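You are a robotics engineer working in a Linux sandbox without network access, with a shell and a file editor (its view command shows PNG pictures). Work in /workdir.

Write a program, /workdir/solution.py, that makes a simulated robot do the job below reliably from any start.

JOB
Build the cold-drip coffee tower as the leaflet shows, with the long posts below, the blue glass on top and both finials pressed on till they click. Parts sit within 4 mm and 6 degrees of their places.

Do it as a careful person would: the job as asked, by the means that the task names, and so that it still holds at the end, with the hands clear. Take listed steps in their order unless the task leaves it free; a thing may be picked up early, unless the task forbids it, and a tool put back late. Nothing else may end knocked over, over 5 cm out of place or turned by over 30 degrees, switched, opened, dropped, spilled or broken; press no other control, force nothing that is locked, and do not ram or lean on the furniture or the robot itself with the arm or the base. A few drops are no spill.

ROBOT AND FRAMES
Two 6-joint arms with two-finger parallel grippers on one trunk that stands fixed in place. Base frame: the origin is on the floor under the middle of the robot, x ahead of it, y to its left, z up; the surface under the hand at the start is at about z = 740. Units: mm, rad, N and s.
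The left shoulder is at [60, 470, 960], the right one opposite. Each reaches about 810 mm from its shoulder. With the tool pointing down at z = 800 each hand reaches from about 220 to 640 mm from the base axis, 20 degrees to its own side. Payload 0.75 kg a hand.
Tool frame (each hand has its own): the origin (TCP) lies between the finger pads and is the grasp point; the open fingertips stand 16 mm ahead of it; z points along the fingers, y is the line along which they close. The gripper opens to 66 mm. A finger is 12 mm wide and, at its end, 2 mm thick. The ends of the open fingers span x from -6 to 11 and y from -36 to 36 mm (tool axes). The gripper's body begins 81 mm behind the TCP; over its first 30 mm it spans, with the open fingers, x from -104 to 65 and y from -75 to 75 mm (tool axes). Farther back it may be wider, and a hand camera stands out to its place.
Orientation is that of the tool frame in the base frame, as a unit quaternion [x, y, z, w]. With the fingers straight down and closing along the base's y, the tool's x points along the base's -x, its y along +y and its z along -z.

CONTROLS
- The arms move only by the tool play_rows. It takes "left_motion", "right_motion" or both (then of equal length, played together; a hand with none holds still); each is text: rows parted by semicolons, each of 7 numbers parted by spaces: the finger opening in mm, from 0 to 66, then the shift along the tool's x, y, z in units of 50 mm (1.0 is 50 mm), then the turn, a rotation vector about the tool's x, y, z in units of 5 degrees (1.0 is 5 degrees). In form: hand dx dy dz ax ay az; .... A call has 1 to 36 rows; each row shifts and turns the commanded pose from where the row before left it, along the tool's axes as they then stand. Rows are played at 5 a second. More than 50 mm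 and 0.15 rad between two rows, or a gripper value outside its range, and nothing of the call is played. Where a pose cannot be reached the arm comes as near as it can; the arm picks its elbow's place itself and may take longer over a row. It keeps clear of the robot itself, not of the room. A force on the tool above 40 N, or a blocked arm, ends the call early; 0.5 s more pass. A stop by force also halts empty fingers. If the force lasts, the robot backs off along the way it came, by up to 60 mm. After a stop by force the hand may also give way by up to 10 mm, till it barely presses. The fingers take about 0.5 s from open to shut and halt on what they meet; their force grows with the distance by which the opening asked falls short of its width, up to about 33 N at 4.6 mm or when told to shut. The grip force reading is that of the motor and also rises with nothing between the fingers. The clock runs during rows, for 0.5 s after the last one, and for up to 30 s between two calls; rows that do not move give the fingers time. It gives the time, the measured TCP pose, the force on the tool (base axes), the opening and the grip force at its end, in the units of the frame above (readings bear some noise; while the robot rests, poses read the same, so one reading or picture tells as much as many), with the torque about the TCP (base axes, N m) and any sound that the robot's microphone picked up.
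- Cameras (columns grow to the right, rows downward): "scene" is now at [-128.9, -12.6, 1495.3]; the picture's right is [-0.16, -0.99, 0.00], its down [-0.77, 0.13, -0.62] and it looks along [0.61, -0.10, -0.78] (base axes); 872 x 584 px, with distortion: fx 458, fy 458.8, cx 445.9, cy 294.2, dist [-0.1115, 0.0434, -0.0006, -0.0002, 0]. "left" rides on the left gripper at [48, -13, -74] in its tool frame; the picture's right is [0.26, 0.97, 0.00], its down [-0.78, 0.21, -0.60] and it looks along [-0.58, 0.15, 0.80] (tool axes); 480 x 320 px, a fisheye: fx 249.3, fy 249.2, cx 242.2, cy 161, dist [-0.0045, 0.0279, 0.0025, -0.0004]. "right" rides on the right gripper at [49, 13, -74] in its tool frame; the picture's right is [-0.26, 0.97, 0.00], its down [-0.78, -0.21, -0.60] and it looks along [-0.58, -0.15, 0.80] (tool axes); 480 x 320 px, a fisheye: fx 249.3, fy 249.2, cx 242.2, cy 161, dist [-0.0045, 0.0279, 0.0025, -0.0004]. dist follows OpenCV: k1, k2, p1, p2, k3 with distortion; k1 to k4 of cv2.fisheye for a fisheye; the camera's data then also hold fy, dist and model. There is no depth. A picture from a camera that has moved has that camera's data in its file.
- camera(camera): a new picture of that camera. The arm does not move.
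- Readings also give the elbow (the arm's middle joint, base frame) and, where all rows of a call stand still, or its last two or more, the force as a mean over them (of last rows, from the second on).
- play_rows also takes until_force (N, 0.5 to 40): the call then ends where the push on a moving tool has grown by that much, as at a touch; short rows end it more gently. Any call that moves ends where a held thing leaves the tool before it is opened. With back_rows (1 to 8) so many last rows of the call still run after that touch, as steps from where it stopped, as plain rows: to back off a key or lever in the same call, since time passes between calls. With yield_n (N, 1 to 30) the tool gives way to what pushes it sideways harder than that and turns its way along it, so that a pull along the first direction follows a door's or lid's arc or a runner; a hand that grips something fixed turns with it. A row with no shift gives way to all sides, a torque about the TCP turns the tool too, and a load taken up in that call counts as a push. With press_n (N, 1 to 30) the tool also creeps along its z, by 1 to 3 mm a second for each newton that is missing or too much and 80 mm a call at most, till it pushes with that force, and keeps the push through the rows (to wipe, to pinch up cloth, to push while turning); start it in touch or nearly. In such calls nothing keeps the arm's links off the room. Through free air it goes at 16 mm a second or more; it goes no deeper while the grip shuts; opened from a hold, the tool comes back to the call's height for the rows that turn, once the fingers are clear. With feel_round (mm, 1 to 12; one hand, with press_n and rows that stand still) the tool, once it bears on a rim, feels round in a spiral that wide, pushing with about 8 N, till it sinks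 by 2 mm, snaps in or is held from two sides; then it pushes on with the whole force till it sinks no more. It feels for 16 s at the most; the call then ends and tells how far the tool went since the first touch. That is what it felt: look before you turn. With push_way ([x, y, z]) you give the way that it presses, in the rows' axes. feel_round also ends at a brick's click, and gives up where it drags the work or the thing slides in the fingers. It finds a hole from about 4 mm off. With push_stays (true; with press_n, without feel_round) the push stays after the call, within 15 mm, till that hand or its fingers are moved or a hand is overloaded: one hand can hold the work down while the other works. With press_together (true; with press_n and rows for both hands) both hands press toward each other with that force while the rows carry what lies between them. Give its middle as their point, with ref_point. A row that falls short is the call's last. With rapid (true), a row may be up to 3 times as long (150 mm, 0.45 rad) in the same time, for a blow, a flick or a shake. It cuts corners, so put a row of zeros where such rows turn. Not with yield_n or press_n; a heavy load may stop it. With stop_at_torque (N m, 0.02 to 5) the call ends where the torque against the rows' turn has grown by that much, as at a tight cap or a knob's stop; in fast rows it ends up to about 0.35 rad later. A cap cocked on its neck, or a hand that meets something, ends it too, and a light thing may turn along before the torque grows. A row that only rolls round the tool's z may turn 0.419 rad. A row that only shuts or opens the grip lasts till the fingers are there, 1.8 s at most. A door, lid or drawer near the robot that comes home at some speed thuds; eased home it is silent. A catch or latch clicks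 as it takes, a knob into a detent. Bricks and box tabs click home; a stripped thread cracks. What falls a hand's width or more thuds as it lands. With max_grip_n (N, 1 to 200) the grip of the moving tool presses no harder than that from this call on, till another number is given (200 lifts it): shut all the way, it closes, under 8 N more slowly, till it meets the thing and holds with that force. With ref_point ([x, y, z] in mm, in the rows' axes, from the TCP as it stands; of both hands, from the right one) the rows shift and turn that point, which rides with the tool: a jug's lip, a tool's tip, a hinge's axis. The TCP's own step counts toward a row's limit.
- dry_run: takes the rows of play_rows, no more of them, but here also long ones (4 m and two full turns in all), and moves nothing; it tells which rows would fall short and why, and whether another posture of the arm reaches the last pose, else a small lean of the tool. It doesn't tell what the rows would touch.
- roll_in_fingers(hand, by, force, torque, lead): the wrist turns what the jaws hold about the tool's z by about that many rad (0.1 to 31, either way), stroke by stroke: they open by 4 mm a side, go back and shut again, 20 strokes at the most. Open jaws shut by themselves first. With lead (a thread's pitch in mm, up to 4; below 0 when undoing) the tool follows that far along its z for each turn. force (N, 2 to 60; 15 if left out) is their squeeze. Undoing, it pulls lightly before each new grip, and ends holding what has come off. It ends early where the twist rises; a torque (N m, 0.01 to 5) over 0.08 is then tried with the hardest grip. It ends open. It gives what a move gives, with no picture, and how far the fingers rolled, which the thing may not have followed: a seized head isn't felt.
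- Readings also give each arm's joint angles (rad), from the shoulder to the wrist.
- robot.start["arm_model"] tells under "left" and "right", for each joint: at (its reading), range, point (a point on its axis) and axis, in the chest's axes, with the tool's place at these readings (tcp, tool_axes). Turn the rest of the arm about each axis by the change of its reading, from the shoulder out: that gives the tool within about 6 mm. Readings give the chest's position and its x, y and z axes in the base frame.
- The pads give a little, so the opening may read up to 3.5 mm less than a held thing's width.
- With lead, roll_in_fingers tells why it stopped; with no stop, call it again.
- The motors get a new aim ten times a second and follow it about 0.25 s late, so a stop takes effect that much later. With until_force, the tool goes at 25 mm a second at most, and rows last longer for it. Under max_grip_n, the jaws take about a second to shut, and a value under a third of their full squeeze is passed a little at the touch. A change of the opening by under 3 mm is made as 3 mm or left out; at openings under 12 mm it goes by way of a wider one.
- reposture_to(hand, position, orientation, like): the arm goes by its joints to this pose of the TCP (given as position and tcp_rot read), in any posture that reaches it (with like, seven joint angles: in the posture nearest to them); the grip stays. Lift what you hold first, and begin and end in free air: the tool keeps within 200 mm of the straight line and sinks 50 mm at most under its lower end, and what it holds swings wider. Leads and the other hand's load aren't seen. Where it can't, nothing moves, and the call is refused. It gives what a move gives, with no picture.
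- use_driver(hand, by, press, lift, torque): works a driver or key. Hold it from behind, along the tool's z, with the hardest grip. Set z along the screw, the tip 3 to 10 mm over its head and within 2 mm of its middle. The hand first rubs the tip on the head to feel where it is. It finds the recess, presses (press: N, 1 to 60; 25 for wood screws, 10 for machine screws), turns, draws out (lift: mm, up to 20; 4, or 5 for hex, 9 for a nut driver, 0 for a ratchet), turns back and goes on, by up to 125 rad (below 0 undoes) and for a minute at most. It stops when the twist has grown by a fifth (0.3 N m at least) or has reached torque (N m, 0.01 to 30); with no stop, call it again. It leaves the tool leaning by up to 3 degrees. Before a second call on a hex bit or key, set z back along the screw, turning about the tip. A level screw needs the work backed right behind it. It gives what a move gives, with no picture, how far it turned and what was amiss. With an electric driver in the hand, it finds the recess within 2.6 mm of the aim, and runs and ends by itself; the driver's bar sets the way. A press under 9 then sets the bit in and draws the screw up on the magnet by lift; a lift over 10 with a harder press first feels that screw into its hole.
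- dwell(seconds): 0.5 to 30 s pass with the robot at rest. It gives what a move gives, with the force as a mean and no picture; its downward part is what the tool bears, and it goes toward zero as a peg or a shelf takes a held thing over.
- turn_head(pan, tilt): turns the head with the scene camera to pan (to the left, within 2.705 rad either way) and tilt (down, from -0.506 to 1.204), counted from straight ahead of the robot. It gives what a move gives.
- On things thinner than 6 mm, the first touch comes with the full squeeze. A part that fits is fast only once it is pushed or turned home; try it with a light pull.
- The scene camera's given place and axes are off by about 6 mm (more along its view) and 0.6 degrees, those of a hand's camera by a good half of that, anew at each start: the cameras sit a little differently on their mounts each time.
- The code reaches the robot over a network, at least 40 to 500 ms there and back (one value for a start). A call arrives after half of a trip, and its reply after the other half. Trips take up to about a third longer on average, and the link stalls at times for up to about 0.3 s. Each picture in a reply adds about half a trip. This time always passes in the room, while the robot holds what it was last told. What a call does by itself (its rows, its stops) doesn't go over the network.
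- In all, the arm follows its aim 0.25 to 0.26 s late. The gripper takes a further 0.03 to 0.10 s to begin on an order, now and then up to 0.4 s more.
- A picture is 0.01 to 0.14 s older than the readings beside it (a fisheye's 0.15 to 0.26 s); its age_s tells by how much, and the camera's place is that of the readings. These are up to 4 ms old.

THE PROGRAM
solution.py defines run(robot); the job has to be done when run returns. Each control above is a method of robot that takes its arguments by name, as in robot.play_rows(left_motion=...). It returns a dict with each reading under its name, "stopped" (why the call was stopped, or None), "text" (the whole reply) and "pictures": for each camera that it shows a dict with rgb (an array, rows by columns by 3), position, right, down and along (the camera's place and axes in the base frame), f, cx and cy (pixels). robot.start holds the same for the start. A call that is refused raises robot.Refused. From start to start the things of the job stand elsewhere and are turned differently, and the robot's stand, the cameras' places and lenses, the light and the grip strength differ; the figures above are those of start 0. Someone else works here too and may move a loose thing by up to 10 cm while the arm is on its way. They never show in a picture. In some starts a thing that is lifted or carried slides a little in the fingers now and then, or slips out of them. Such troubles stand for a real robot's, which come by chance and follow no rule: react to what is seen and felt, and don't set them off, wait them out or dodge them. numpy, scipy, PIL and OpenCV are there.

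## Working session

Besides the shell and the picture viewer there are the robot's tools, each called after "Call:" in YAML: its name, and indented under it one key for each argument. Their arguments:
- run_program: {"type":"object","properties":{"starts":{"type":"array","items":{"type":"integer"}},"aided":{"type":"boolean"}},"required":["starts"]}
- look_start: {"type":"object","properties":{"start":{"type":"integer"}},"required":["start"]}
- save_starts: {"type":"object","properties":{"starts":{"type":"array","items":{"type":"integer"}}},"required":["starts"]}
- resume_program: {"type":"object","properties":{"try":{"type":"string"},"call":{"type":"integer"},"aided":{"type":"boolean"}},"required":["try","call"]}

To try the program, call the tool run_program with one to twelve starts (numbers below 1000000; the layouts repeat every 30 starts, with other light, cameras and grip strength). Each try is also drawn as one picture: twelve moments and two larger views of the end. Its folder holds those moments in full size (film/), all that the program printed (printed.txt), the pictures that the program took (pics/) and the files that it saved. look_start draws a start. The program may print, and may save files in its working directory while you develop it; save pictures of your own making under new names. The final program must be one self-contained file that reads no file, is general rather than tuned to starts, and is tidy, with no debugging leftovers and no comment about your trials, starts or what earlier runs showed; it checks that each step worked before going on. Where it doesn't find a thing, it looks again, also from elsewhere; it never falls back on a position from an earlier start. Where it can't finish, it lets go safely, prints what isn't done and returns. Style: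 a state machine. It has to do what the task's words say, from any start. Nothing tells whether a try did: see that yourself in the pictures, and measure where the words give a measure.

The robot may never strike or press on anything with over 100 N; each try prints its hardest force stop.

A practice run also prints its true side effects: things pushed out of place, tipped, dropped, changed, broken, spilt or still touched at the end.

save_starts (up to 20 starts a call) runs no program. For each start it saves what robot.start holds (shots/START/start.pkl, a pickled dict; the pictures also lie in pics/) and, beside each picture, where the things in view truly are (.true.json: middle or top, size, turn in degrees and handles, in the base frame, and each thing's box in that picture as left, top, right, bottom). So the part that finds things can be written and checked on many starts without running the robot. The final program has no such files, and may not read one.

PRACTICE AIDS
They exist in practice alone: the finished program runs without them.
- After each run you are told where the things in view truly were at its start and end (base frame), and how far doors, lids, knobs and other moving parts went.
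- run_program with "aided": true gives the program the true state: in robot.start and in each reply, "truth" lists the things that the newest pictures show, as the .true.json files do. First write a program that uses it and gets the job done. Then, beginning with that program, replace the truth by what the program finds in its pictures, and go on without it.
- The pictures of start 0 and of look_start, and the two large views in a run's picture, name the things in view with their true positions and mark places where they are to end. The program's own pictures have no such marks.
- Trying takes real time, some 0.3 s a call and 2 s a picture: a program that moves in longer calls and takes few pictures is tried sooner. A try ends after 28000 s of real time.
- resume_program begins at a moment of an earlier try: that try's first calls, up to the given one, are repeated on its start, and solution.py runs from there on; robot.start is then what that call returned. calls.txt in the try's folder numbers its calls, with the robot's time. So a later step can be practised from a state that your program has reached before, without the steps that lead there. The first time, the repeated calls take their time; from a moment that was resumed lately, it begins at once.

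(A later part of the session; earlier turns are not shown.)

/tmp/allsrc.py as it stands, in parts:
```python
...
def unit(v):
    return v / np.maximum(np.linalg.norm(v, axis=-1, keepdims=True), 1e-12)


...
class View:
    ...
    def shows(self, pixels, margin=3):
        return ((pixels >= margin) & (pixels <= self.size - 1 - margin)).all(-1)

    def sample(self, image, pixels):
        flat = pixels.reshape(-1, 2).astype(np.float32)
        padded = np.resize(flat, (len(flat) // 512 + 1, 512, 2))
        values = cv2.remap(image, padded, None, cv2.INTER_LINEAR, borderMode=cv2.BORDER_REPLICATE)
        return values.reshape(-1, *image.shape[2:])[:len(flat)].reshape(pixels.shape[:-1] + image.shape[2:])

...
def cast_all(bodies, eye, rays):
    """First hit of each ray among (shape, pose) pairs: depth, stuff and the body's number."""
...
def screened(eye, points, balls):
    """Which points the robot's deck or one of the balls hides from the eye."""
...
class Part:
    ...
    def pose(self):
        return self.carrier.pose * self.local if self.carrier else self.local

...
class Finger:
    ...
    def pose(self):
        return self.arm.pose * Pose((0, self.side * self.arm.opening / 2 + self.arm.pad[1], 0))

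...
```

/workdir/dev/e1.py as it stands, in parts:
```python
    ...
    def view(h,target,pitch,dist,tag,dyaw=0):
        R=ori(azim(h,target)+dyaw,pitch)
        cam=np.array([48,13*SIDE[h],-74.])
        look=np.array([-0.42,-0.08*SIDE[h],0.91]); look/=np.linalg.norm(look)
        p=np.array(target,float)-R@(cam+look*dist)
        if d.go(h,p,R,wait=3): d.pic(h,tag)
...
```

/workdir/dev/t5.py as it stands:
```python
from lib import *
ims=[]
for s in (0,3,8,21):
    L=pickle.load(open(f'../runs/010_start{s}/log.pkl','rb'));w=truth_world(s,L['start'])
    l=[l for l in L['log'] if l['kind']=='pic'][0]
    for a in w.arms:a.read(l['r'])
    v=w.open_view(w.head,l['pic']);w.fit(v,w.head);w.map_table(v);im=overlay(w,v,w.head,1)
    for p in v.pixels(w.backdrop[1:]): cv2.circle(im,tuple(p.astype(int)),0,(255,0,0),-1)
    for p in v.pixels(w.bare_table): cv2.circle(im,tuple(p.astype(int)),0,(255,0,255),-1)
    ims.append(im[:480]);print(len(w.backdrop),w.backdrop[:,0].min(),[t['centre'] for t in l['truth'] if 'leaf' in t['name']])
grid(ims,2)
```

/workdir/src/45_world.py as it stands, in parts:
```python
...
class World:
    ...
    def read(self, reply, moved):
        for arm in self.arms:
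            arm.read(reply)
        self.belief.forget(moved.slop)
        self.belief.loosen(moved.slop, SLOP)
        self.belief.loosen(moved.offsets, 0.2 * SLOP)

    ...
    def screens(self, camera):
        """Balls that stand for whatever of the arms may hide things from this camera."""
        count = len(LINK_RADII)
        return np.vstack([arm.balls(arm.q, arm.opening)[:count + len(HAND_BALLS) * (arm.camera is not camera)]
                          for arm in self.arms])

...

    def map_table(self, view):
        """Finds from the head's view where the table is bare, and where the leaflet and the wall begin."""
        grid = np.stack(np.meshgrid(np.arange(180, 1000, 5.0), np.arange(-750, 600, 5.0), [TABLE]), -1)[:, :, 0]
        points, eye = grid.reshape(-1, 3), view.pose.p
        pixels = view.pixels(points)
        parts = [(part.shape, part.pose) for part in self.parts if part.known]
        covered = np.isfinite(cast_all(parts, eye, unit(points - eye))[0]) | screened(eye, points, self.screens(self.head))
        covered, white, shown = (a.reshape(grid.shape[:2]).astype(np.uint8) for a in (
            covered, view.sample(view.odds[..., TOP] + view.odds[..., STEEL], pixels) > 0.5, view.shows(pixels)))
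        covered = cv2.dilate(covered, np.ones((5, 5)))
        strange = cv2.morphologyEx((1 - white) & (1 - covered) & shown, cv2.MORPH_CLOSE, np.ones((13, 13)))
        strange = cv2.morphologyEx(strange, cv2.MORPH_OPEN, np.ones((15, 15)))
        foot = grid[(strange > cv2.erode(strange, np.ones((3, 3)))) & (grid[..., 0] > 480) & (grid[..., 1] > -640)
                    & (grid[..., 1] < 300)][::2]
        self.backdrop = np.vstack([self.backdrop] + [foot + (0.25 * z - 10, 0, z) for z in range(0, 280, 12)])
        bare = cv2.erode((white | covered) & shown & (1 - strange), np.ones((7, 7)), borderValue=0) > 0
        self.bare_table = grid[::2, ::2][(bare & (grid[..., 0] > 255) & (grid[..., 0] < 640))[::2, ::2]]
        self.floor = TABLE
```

View /workdir/start0/pics/000_scene.png

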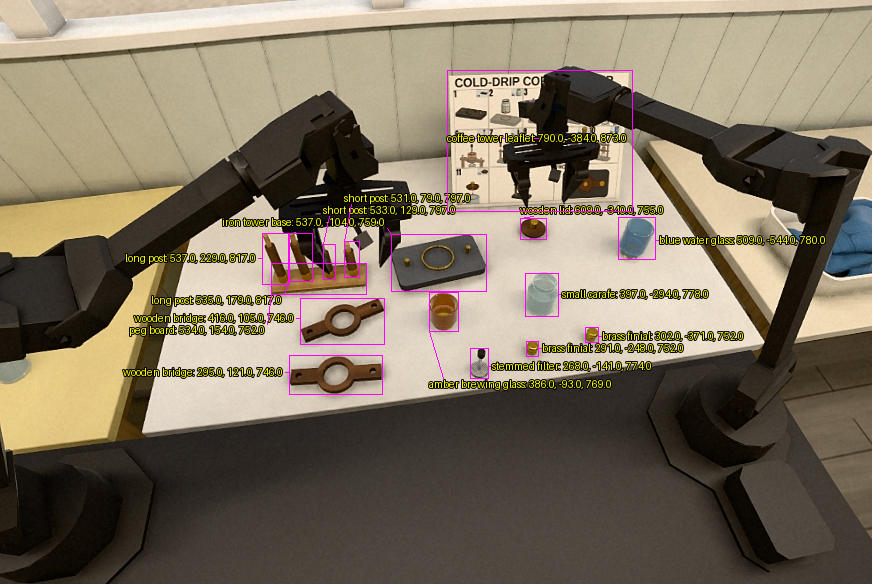

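```bash
cd /workdir; ls -la pics; cat dev/rect.py; cat dev/head1.py; cat dev/pal.py; cat runs/011_start0/calls.txt | head -30
```

```text
total 23636
drwxr-xr-x 2 agent agent    4096 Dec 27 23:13 .
drwxr-xr-x 8 agent agent    4096 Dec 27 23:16 ..
-rw-r--r-- 1 agent agent 2552502 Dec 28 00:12 a.png
-rw-r--r-- 1 agent agent 1190472 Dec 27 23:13 b.png
-rw-r--r-- 1 agent agent 4141570 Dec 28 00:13 m0.png
-rw-r--r-- 1 agent agent 4265943 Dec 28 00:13 m12.png
-rw-r--r-- 1 agent agent 4034867 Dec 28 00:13 m18.png
-rw-r--r-- 1 agent agent 4060970 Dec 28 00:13 m24.png
-rw-r--r-- 1 agent agent 3929192 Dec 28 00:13 m6.png
import pickle,cv2,numpy as np
from kin import *
def proj(pic,X,c=None,R=None):
    R=np.array([pic['right'],pic['down'],pic['along']]).T if R is None else R
    c=pic['position'] if c is None else c
    P=(X-c)@R; r=np.hypot(P[...,0],P[...,1]); k=pic['dist']
    t=np.arctan2(r,P[...,2]); td=t*(1+k[0]*t**2+k[1]*t**4+k[2]*t**6+k[3]*t**8)
    return np.stack([pic['f']*td*P[...,0]/r+pic['cx'],pic['fy']*td*P[...,1]/r+pic['cy']],-1)
def plane(pic,o,a,b,half,sc,grid=10):
    n=int(2*half*sc); u=(np.arange(n)-n/2)/sc
    X=o+u[None,:,None]*a+u[:,None,None]*b
    uv=proj(pic,X).astype(np.float32)
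    im=cv2.remap(pic['rgb'][...,::-1].copy(),uv[...,0],uv[...,1],cv2.INTER_CUBIC)
    im=(255*(im/255.)**0.7).astype(np.uint8)
    for i in range(-int(half/grid),int(half/grid)+1):
        for j in range(-int(half/grid),int(half/grid)+1):
            cv2.circle(im,(int(n/2+i*grid*sc),int(n/2+j*grid*sc)),2 if i*j==0 else 1,(0,0,255) if i*j==0 else (0,255,0),-1)
    return im
if __name__=='__main__':
    L=pickle.load(open('../runs/009_start0/log.pkl','rb'))['log'];o=[]
    for e in L:
        if e['kind']=='pic' and e['c']=='left' and e['tag'] in('amber','blue','carafe','filter','finial','lid'):
            t=[t for t in e['truth'] if e['tag'] in t['name']][0]; c=np.array(t['centre'])
            v=c-e['pic']['position']; a=np.cross(v,[0,0,1]);a/=np.linalg.norm(a)
            h=50 if e['tag'] not in('finial',) else 25
            o.append(plane(e['pic'],c,a,np.array([0,0,-1.]),h,250/h)); print(e['tag'],v)
    cv2.imwrite('../pics/a.png',np.vstack([np.hstack(o[:3]),np.hstack(o[3:])]))
    o=[]
    for e in L:
        if e['kind']=='pic' and e['c']=='left' and e['tag'] in('shut','grip90','grip-90'):
            p=np.array(e['r']['right_position']);R=Rot.from_quat(e['r']['right_tcp_rot']).as_matrix()
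            o.append(plane(e['pic'],p-R[:,2]*100,R[:,0 if e['tag']=='shut' else 1],R[:,2],130,2.2,20))
    cv2.imwrite('../pics/b.png',np.hstack(o))
import time,pickle,sys
np.set_printoptions(precision=1,suppress=True,linewidth=200)
def rv(R): return Rot.from_matrix(R).as_rotvec()
def rm(v): return Rot.from_rotvec(v).as_matrix()
def pose(r,h): return np.array(r[h+'_position'],float), Rot.from_quat(r[h+'_tcp_rot']).as_matrix()
def ori(yaw=0,pitch=0,spin=0):
    return Rz(np.radians(yaw))@Ry(np.pi-np.radians(pitch))@Rz(np.radians(spin))
def azim(h,p): return np.degrees(np.arctan2(p[1]+470*SIDE[h],p[0]-60))
def okq(q): return q is not None and np.all(q>LIM[:,0]+.03) and np.all(q<LIM[:,1]-.03) and q[2]>0.35
def line(a,b,step=30,astep=0.12):
    dv=rv(a[1].T@b[1]); n=int(max(1,np.ceil(np.linalg.norm(b[0]-a[0])/step),np.ceil(np.linalg.norm(dv)/astep)))
    return [(a[0]+(b[0]-a[0])*i/n,a[1]@rm(dv*i/n)) for i in range(1,n+1)]
def torows(a,poses,g):
    out=[]
    for b in poses:
        out.append(' '.join('%.4f'%x for x in [g,*(a[1].T@(b[0]-a[0])/50),*(np.degrees(rv(a[1].T@b[1]))/5)])); a=b
    return out
class D:
    def __init__(s,robot):
        s.robot=robot;s.r=robot.start;s.cmd={h:pose(s.r,h) for h in ('left','right')};s.g={h:s.r[h+'_gripper_width'] if s.r[h+'_grip_force']<3 else 0 for h in SIDE};s.log=[];s.n=0
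        s.g={h:min(66,v) for h,v in s.g.items()}
        s.f=open('out.txt','w');s.truth=s.r.get('truth')
    def pr(s,*a): print(*a,file=s.f,flush=True)
    def extra(s,r): return {k:v for k,v in r.items() if not k.startswith(('left_','right_','chest','head','text','truth','pictures','clock','stops so')) and 'allow' not in k and v is not None}
    def play(s,h,poses,g=None,wait=0,quiet=False,**kw):
        if g is not None: s.g[h]=g
        poses=list(poses); poses+=[poses[-1] if poses else s.cmd[h]]*wait
        for i in range(0,len(poses),36):
            ch=poses[i:i+36]
            r=s.r=s.robot.play_rows(**{h+'_motion':';'.join(torows(s.cmd[h],ch,s.g[h]))},**kw);s.n+=1
            s.cmd[h]=ch[-1]; ex=s.extra(r)
            s.log.append(dict(kind='go',h=h,cmd=s.cmd[h],r=r,n=s.n))
            q,Q=pose(r,h)
            if not quiet or ex: s.pr(s.n,h,'at',q,'err',q-ch[-1][0],'rot',np.degrees(rv(Q@ch[-1][1].T)),'F',r[h+'_wrist_force'],'w',r[h+'_gripper_width'],r[h+'_grip_force'],'t',r['clock'],ex or '')
            if r['stopped'] or any('reach' in k for k in ex): s.cmd[h]=(q,Q); break
        return r
    def go(s,h,p,R=None,step=30,**kw):
        R=s.cmd[h][1] if R is None else R
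        ps=line(s.cmd[h],(np.array(p,float),R),step)
        if not all(okq(ik(h,*x)) for x in ps): s.pr('UNREACH',h,p,[ik(h,*x) for x in ps if not okq(ik(h,*x))][0]); return None
        return s.play(h,ps,**kw)
    def goj(s,h,p,R,**kw):
        q0=ik(h,*s.cmd[h]);q1=ik(h,np.array(p,float),R)
        if not okq(q1): s.pr('UNREACH',h,p,q1);return None
        n=1
        while True:
            ps=[fk(h,q0+(q1-q0)*i/n) for i in range(n+1)]
            if all(np.linalg.norm(a[0]-b[0])<35 and np.linalg.norm(rv(a[1].T@b[1]))<0.12 for a,b in zip(ps,ps[1:])): break
            n+=1
        return s.play(h,ps[1:],**kw)
    def exact(s,h,p,R,n=4,tol=1.0,**kw):
        p=np.array(p,float)
        if s.go(h,p,R,quiet=True,**kw) is None: return None
        for i in range(n):
            q,Q=pose(s.r,h)
            if np.linalg.norm(p-q)<tol: break
            s.go(h,s.cmd[h][0]+(p-q),rm(rv(R@Q.T)*0.7)@s.cmd[h][1],quiet=True)
        s.pr(s.n,'exact',h,p,pose(s.r,h)[0]-p)
        return s.r
    def pic(s,c,tag=''):
        r=s.robot.camera(camera=c);s.n+=1
        s.truth=r.get('truth')
        s.log.append(dict(kind='pic',c=c,pic=r['pictures'][c],r=s.r,truth=r.get('truth'),tag=tag,n=s.n))
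        cv2.imwrite('v%03d_%s_%s.png'%(s.n,c,tag),r['pictures'][c]['rgb'][...,::-1])
        return r
    def things(s,name): return [t for t in s.truth if name in t['name']]
    def save(s):
        pickle.dump(dict(start=s.robot.start,log=s.log),open('log.pkl','wb'))
import cv2
def run(robot):
    d=D(robot)
    try: main(d,robot)
    finally: d.save()
from lib import *
from multiprocessing import Pool
def samples(w,v,c,sh,rng):
    B=w.bodies();BB=[(b.shape,b.pose) for b in B];eye=v.pose.p
    P=[b.pose.out(b.shape.skin[rng.choice(len(b.shape.skin),250)]+rng.normal(size=(250,3))) for b in B if sh.get(b,0)>.25]
    P.append(np.c_[rng.uniform(230,620,150),rng.uniform(-450,330,150),np.full(150,740.)])
    for b in B:
        if b.kind!='finger' and b.pose.p[2]<745: P.append(np.c_[b.pose.p[:2]+rng.normal(size=(25,2))*b.shape.reach*.7,np.full(25,740.)])
    P=np.vstack(P);P=P[v.shows(v.pixels(P))];P=P[~screened(eye,P,w.screens(c)*[1,1,1,1.2])]
    d=unit(P-eye);e1=unit(np.cross(d,[0,1,.1]));e2=np.cross(d,e1);k=1.5/v.focal[0]
    dep,st,ow=(a.reshape(5,-1) for a in cast_all(BB,eye,unit(np.vstack([d,d+k*e1,d-k*e1,d+k*e2,d-k*e2]))))
    ok=(st==st[0]).all(0)&(st[0]!=UNSEEN)&np.array([o<0 or sh.get(B[o],0)>.25 for o in ow[0]],bool)
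    T=eye+d*((740-eye[2])/np.minimum(d[:,2],-1e-6))[:,None]
    ok&=(st[0]!=OTHER)|((T[:,0]>200)&(T[:,0]<640)&(T[:,1]>-520)&(T[:,1]<380))
    px=np.rint(v.pixels(P[ok])).astype(int);S=np.where(st[0]==OTHER,TOP,st[0])[ok];F=colour_features(v.rgb[px[:,1],px[:,0]]/v.white)
    keep=np.concatenate([rng.permutation(np.flatnonzero(S==s))[:60] for s in range(10)]).astype(int)
    return np.c_[S,F][keep]
def job(s):
    rng=np.random.default_rng(s);out=[];st=start_of(s);w=truth_world(s,st);cams={c.name:c for c in [w.head]+[a.camera for a in w.arms]};rep=[]
    for n in('scene','left','right'):
        v=w.open_view(cams[n],st['pictures'][n]);sh=w.fit(v,cams[n]);rep+=[(b.kind,x) for b,x in sh.items()]
        if np.mean([x for b,x in sh.items() if b.kind!='finger'] or [1])>.5: out.append(samples(w,v,cams[n],sh,rng))
    if s in(0,3,8,21):
        L=pickle.load(open(f'../runs/010_start{s}/log.pkl','rb'));w=truth_world(s,L['start']);cams={c.name:c for c in [w.head]+[a.camera for a in w.arms]}
        for l in [l for l in L['log'] if l['kind']=='pic'][::4]:
            for a in w.arms: a.read(l['r']);w.belief.forget(a.slop);w.belief.loosen(a.slop,SLOP)
            c=cams[l['c']];v=w.open_view(c,l['pic']);sh=w.fit(v,c);out.append(samples(w,v,c,sh,rng)[::2])
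    return np.vstack(out),rep
def train(X):
    rng=np.random.default_rng(0);rows=[];names='TOP IRON BRASS WALNUT BEECH AMBER BLUE CLEAR BLACK STEEL'.split()
    for s,K in enumerate((2,2,3,2,2,3,2,2,2,2)):
        F=X[X[:,0]==s,1:];best=None
        for tr in range(4):
            m=F[rng.choice(len(F),K)];C=np.array([np.cov(F.T)]*K);pi=np.ones(K)/K
            for it in range(40):
                d=np.array([(((F-m[k])@np.linalg.inv(C[k]))*(F-m[k])).sum(1) for k in range(K)])
                L=pi[:,None]*.0695/np.sqrt(np.linalg.det(C))[:,None]*(1+d/8)**-5.5;tot=L.sum(0)+.02;r=L/tot;u=r*11/(8+d)
                pi=r.sum(1)/r.sum();m=u@F/u.sum(1)[:,None];C=np.array([((F-m[k]).T*u[k])@(F-m[k])/r[k].sum()+np.diag([.03,.008,.008])**2 for k in range(K)])
            if best is None or np.log(tot).sum()>best[0]: best=(np.log(tot).sum(),pi,m,C)
        for p,mm,c in zip(*best[1:]):
            Lc=np.linalg.cholesky(c*1.15);rows.append('    (%s, %.2f, (%s), (%s)),'%(names[s],p,', '.join('%.3f'%x for x in mm),', '.join('%.3f'%x for x in Lc[np.tril_indices(3)])))
    open('../src/28_palette.py','w').write('\n# Colour clusters of each stuff: share, mean and the lower triangle of the covariance\'s root.\nPALETTE = (\n'+'\n'.join(rows)+'\n)\n')
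if __name__=='__main__':
    R=Pool(2).map(job,range(30),1);X=np.vstack([r[0] for r in R]);np.save('pal0.npy',X);print(np.bincount(X[:,0].astype(int)))
    rep=sum((r[1] for r in R),[])
    for k in sorted({k for k,_ in rep}): print(k,np.percentile([x for kk,x in rep if kk==k],[3,10,25,50]))
    train(np.vstack([np.load(f) for f in glob.glob('pal*.npy')]))
1 4.9 s play_rows
2 7.4 s play_rows
3 8.3 s play_rows
4 9.2 s play_rows
5 10.2 s play_rows
6 11.2 s play_rows
7 12.1 s play_rows
8 13.0 s play_rows
9 13.9 s play_rows
10 14.8 s play_rows
11 15.7 s play_rows
12 16.6 s play_rows
13 17.5 s play_rows
14 18.4 s play_rows
15 19.4 s play_rows
16 20.2 s play_rows
17 21.1 s play_rows
18 22.1 s play_rows
19 23.0 s play_rows
20 23.9 s play_rows
21 24.8 s play_rows
22 25.7 s play_rows
23 26.6 s play_rows
24 27.7 s play_rows
25 28.6 s play_rows
26 29.5 s play_rows
27 30.4 s play_rows
28 31.3 s play_rows
29 32.2 s play_rows
30 33.1 s play_rows
```

```bash
cd /workdir; df -h . /tmp | cat; ls runs/010_start0/pics | head -8; python3 - <<'E'
import json,glob,pickle
for s in (0,7,18,20,28):
    for t in json.load(open(f'shots/{s}/pics/000_scene.true.json'))['things']:
        if 'leaf' in t['name']: print(s,t)
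L=pickle.load(open('runs/011_start0/log.pkl','rb'))
print([ (k,v) for k,v in L['log'][3]['r'].items() if k not in('truth','pictures')])
print(L['log'][3]['r'].get('truth',[None])[:2])
E
python3 - <<'E'
import cv2,numpy as np
ims=[cv2.imread(f'/workdir/shots/{s}/pics/000_scene.png')[0:330,380:800] for s in (28,18,7,20,1,27)]
cv2.imwrite('/workdir/pics/a.png',np.vstack([np.hstack(ims[:3]),np.hstack(ims[3:])]))
E
```

```text
Filesystem      Size  Used Avail Use% Mounted on
/dev/vda        252G  2.1G   80G   3% /
/dev/vda        252G  2.1G   80G   3% /
000_left.json
000_left.png
000_right.json
000_right.png
000_scene.json
000_scene.png
005_scene.json
005_scene.png
0 {'name': 'coffee tower leaflet', 'centre': [790.0, -384.0, 873.0], 'size': [420.0, 193.0, 265.0], 'yaw': -94.0, 'tilt': 0, 'foot_top_z': [740.0, 1005.0], 'box': [447, 70, 632, 211]}
7 {'name': 'coffee tower leaflet', 'centre': [743.0, -357.0, 873.0], 'size': [420.0, 193.0, 265.0], 'yaw': -92.0, 'tilt': 0, 'foot_top_z': [740.0, 1005.0], 'box': [406, 151, 555, 276]}
18 {'name': 'coffee tower leaflet', 'centre': [726.0, -234.0, 873.0], 'size': [420.0, 193.0, 265.0], 'yaw': -97.0, 'tilt': 0, 'foot_top_z': [740.0, 1005.0], 'box': [533, 121, 790, 315]}
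20 {'name': 'coffee tower leaflet', 'centre': [727.0, -487.0, 873.0], 'size': [420.0, 193.0, 265.0], 'yaw': -89.0, 'tilt': 0, 'foot_top_z': [740.0, 1005.0], 'box': [471, 91, 627, 211]}
28 {'name': 'coffee tower leaflet', 'centre': [655.0, -234.0, 873.0], 'size': [420.0, 193.0, 265.0], 'yaw': -82.0, 'tilt': 0, 'foot_top_z': [740.0, 1005.0], 'box': [419, -7, 639, 180]}
[('stopped', None), ('text', "clock: 9.2\nleft_position: [227.2, 520.8, 1016.9]\nleft_tcp_rot: [-0.001, 1.0, -0.012, -0.003]\nleft_wrist_force: [1.6, 0.5, 1.5]\nleft_wrist_torque: [0.02, 0.11, 0.01]\nleft_gripper_width: 66.0\nleft_grip_force: 0.0\nleft_joint angles: [-0.318, -0.606, 0.0, 2.257, 0.021, 1.504, -0.318]\nleft_elbow: [-56.1, 432.1, 1241.0]\nright_position: [524.4, -98.5, 895.9]\nright_tcp_rot: [-0.397, 0.894, 0.088, 0.19]\nright_wrist_force: [-2.4, -2.0, -0.1]\nright_wrist_torque: [0.08, -0.17, 0.0]\nright_gripper_width: 66.0\nright_grip_force: 0.2\nright_joint angles: [0.648, 0.641, 0.0, 1.222, 0.11, 0.867, -0.243]\nright_elbow: [241.0, -333.0, 1165.0]\nright joints allow a turn about the tool's z of: [3.316, -2.793]\nchest position: [-0.1, -0.0, 960.0]\nchest axes: [[1.0, 0.0, 0.0], [0.0, 1.0, 0.0], [0.0, 0.0, 1.0]]\nhead pan, tilt: [-0.161, 0.902]"), ('clock', 9.2), ('left_position', [227.2, 520.8, 1016.9]), ('left_tcp_rot', [-0.001, 1.0, -0.012, -0.003]), ('left_wrist_force', [1.6, 0.5, 1.5]), ('left_wrist_torque', [0.02, 0.11, 0.01]), ('left_gripper_width', 66.0), ('left_grip_force', 0.0), ('left_joint angles', [-0.318, -0.606, 0.0, 2.257, 0.021, 1.504, -0.318]), ('left_elbow', [-56.1, 432.1, 1241.0]), ('right_position', [524.4, -98.5, 895.9]), ('right_tcp_rot', [-0.397, 0.894, 0.088, 0.19]), ('right_wrist_force', [-2.4, -2.0, -0.1]), ('right_wrist_torque', [0.08, -0.17, 0.0]), ('right_gripper_width',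 66.0), ('right_grip_force', 0.2), ('right_joint angles', [0.648, 0.641, 0.0, 1.222, 0.11, 0.867, -0.243]), ('right_elbow', [241.0, -333.0, 1165.0]), ("right joints allow a turn about the tool's z of", [3.316, -2.793]), ('chest position', [-0.1, -0.0, 960.0]), ('chest axes', [[1.0, 0.0, 0.0], [0.0, 1.0, 0.0], [0.0, 0.0, 1.0]]), ('head pan, tilt', [-0.161, 0.902])]
[None]
```

View /workdir/pics/a.png

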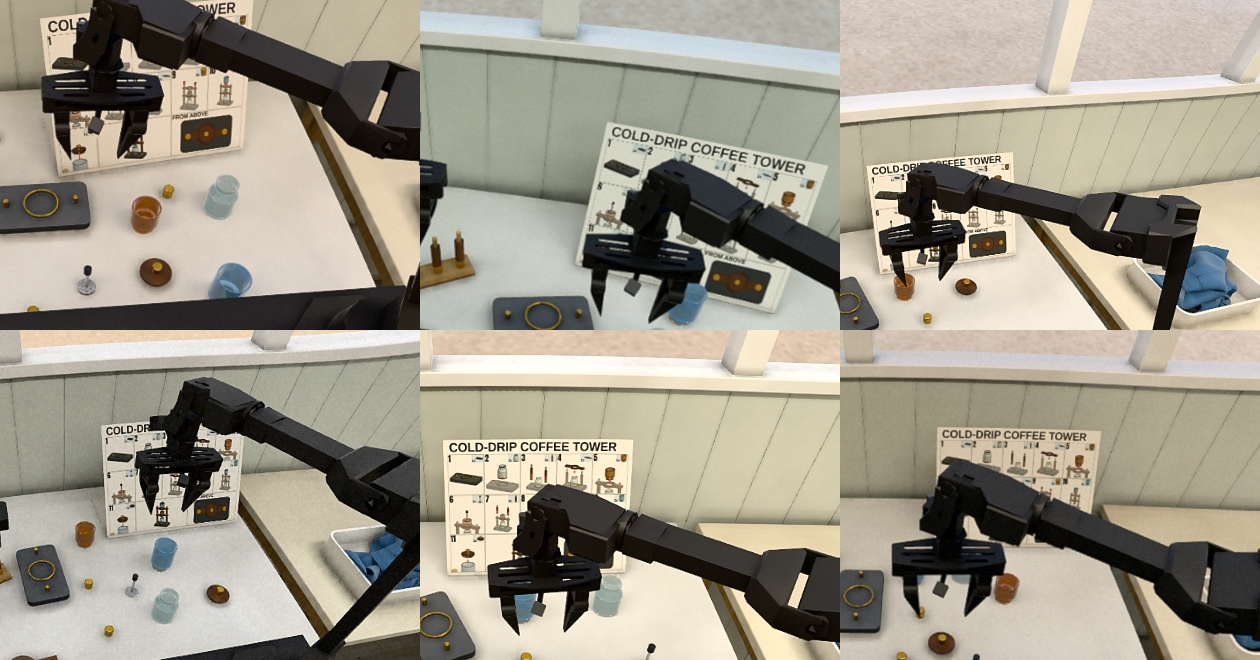

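```bash
cd /workdir; python3 - <<'E'
import re
p='src/45_world.py';s=open(p).read()
i=s.index('    def map_table')
s=s[:i]+'''    def map_table(self, view):
        """Finds from the head's view where the table is bare, and where the leaflet and the wall begin."""
        grid = np.stack(np.meshgrid(np.arange(180, 1000, 5.0), np.arange(-750, 600, 5.0), [TABLE]), -1)[:, :, 0]
        points, eye = grid.reshape(-1, 3), view.pose.p
        pixels = view.pixels(points)
        parts = [(part.shape, part.pose) for part in self.parts if part.known]
        covered = np.isfinite(cast_all(parts, eye, unit(points - eye))[0]) | screened(eye, points, self.screens(self.head))
        grey = cv2.GaussianBlur(view.rgb.mean(2), (0, 0), 0.8)
        printed = cv2.dilate(1 - grey / np.maximum(cv2.morphologyEx(grey, cv2.MORPH_CLOSE, np.ones((9, 9))), 1), None)
        plain = (view.sample(view.odds[..., TOP] + view.odds[..., STEEL], pixels) > 0.5) & (view.sample(printed, pixels) < 0.08)
        covered, plain, shown = (a.reshape(grid.shape[:2]).astype(np.uint8) for a in (covered, plain, view.shows(pixels)))
        covered = cv2.dilate(covered, np.ones((7, 7)))
        strange = cv2.morphologyEx((1 - plain) & (1 - covered) & shown, cv2.MORPH_CLOSE, np.ones((17, 17)))
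        strange = cv2.morphologyEx(strange, cv2.MORPH_OPEN, np.ones((17, 17)))
        foot = grid[(strange > cv2.erode(strange, np.ones((3, 3)))) & (grid[..., 0] > 480) & (grid[..., 1] > -640)
                    & (grid[..., 1] < 300)][::2]
        self.backdrop = np.vstack([self.backdrop] + [foot + (0.4 * z - 5, 0, z) for z in range(0, 280, 12)])
        bare = cv2.erode((plain | covered) & shown & (1 - strange), np.ones((7, 7)), borderValue=0) > 0
        self.bare_table = grid[::2, ::2][(bare & (grid[..., 0] > 255) & (grid[..., 0] < 640) & (np.abs(grid[..., 1]) < 500))[::2, ::2]]
        self.floor = TABLE
'''
open(p,'w').write(s)
E
cd dev; export OMP_NUM_THREADS=1 OPENBLAS_NUM_THREADS=1; python3 t5.py
```

```text
3217 675.0 []
3265 685.0 []
3169 645.0 []
4009 670.0 []
```

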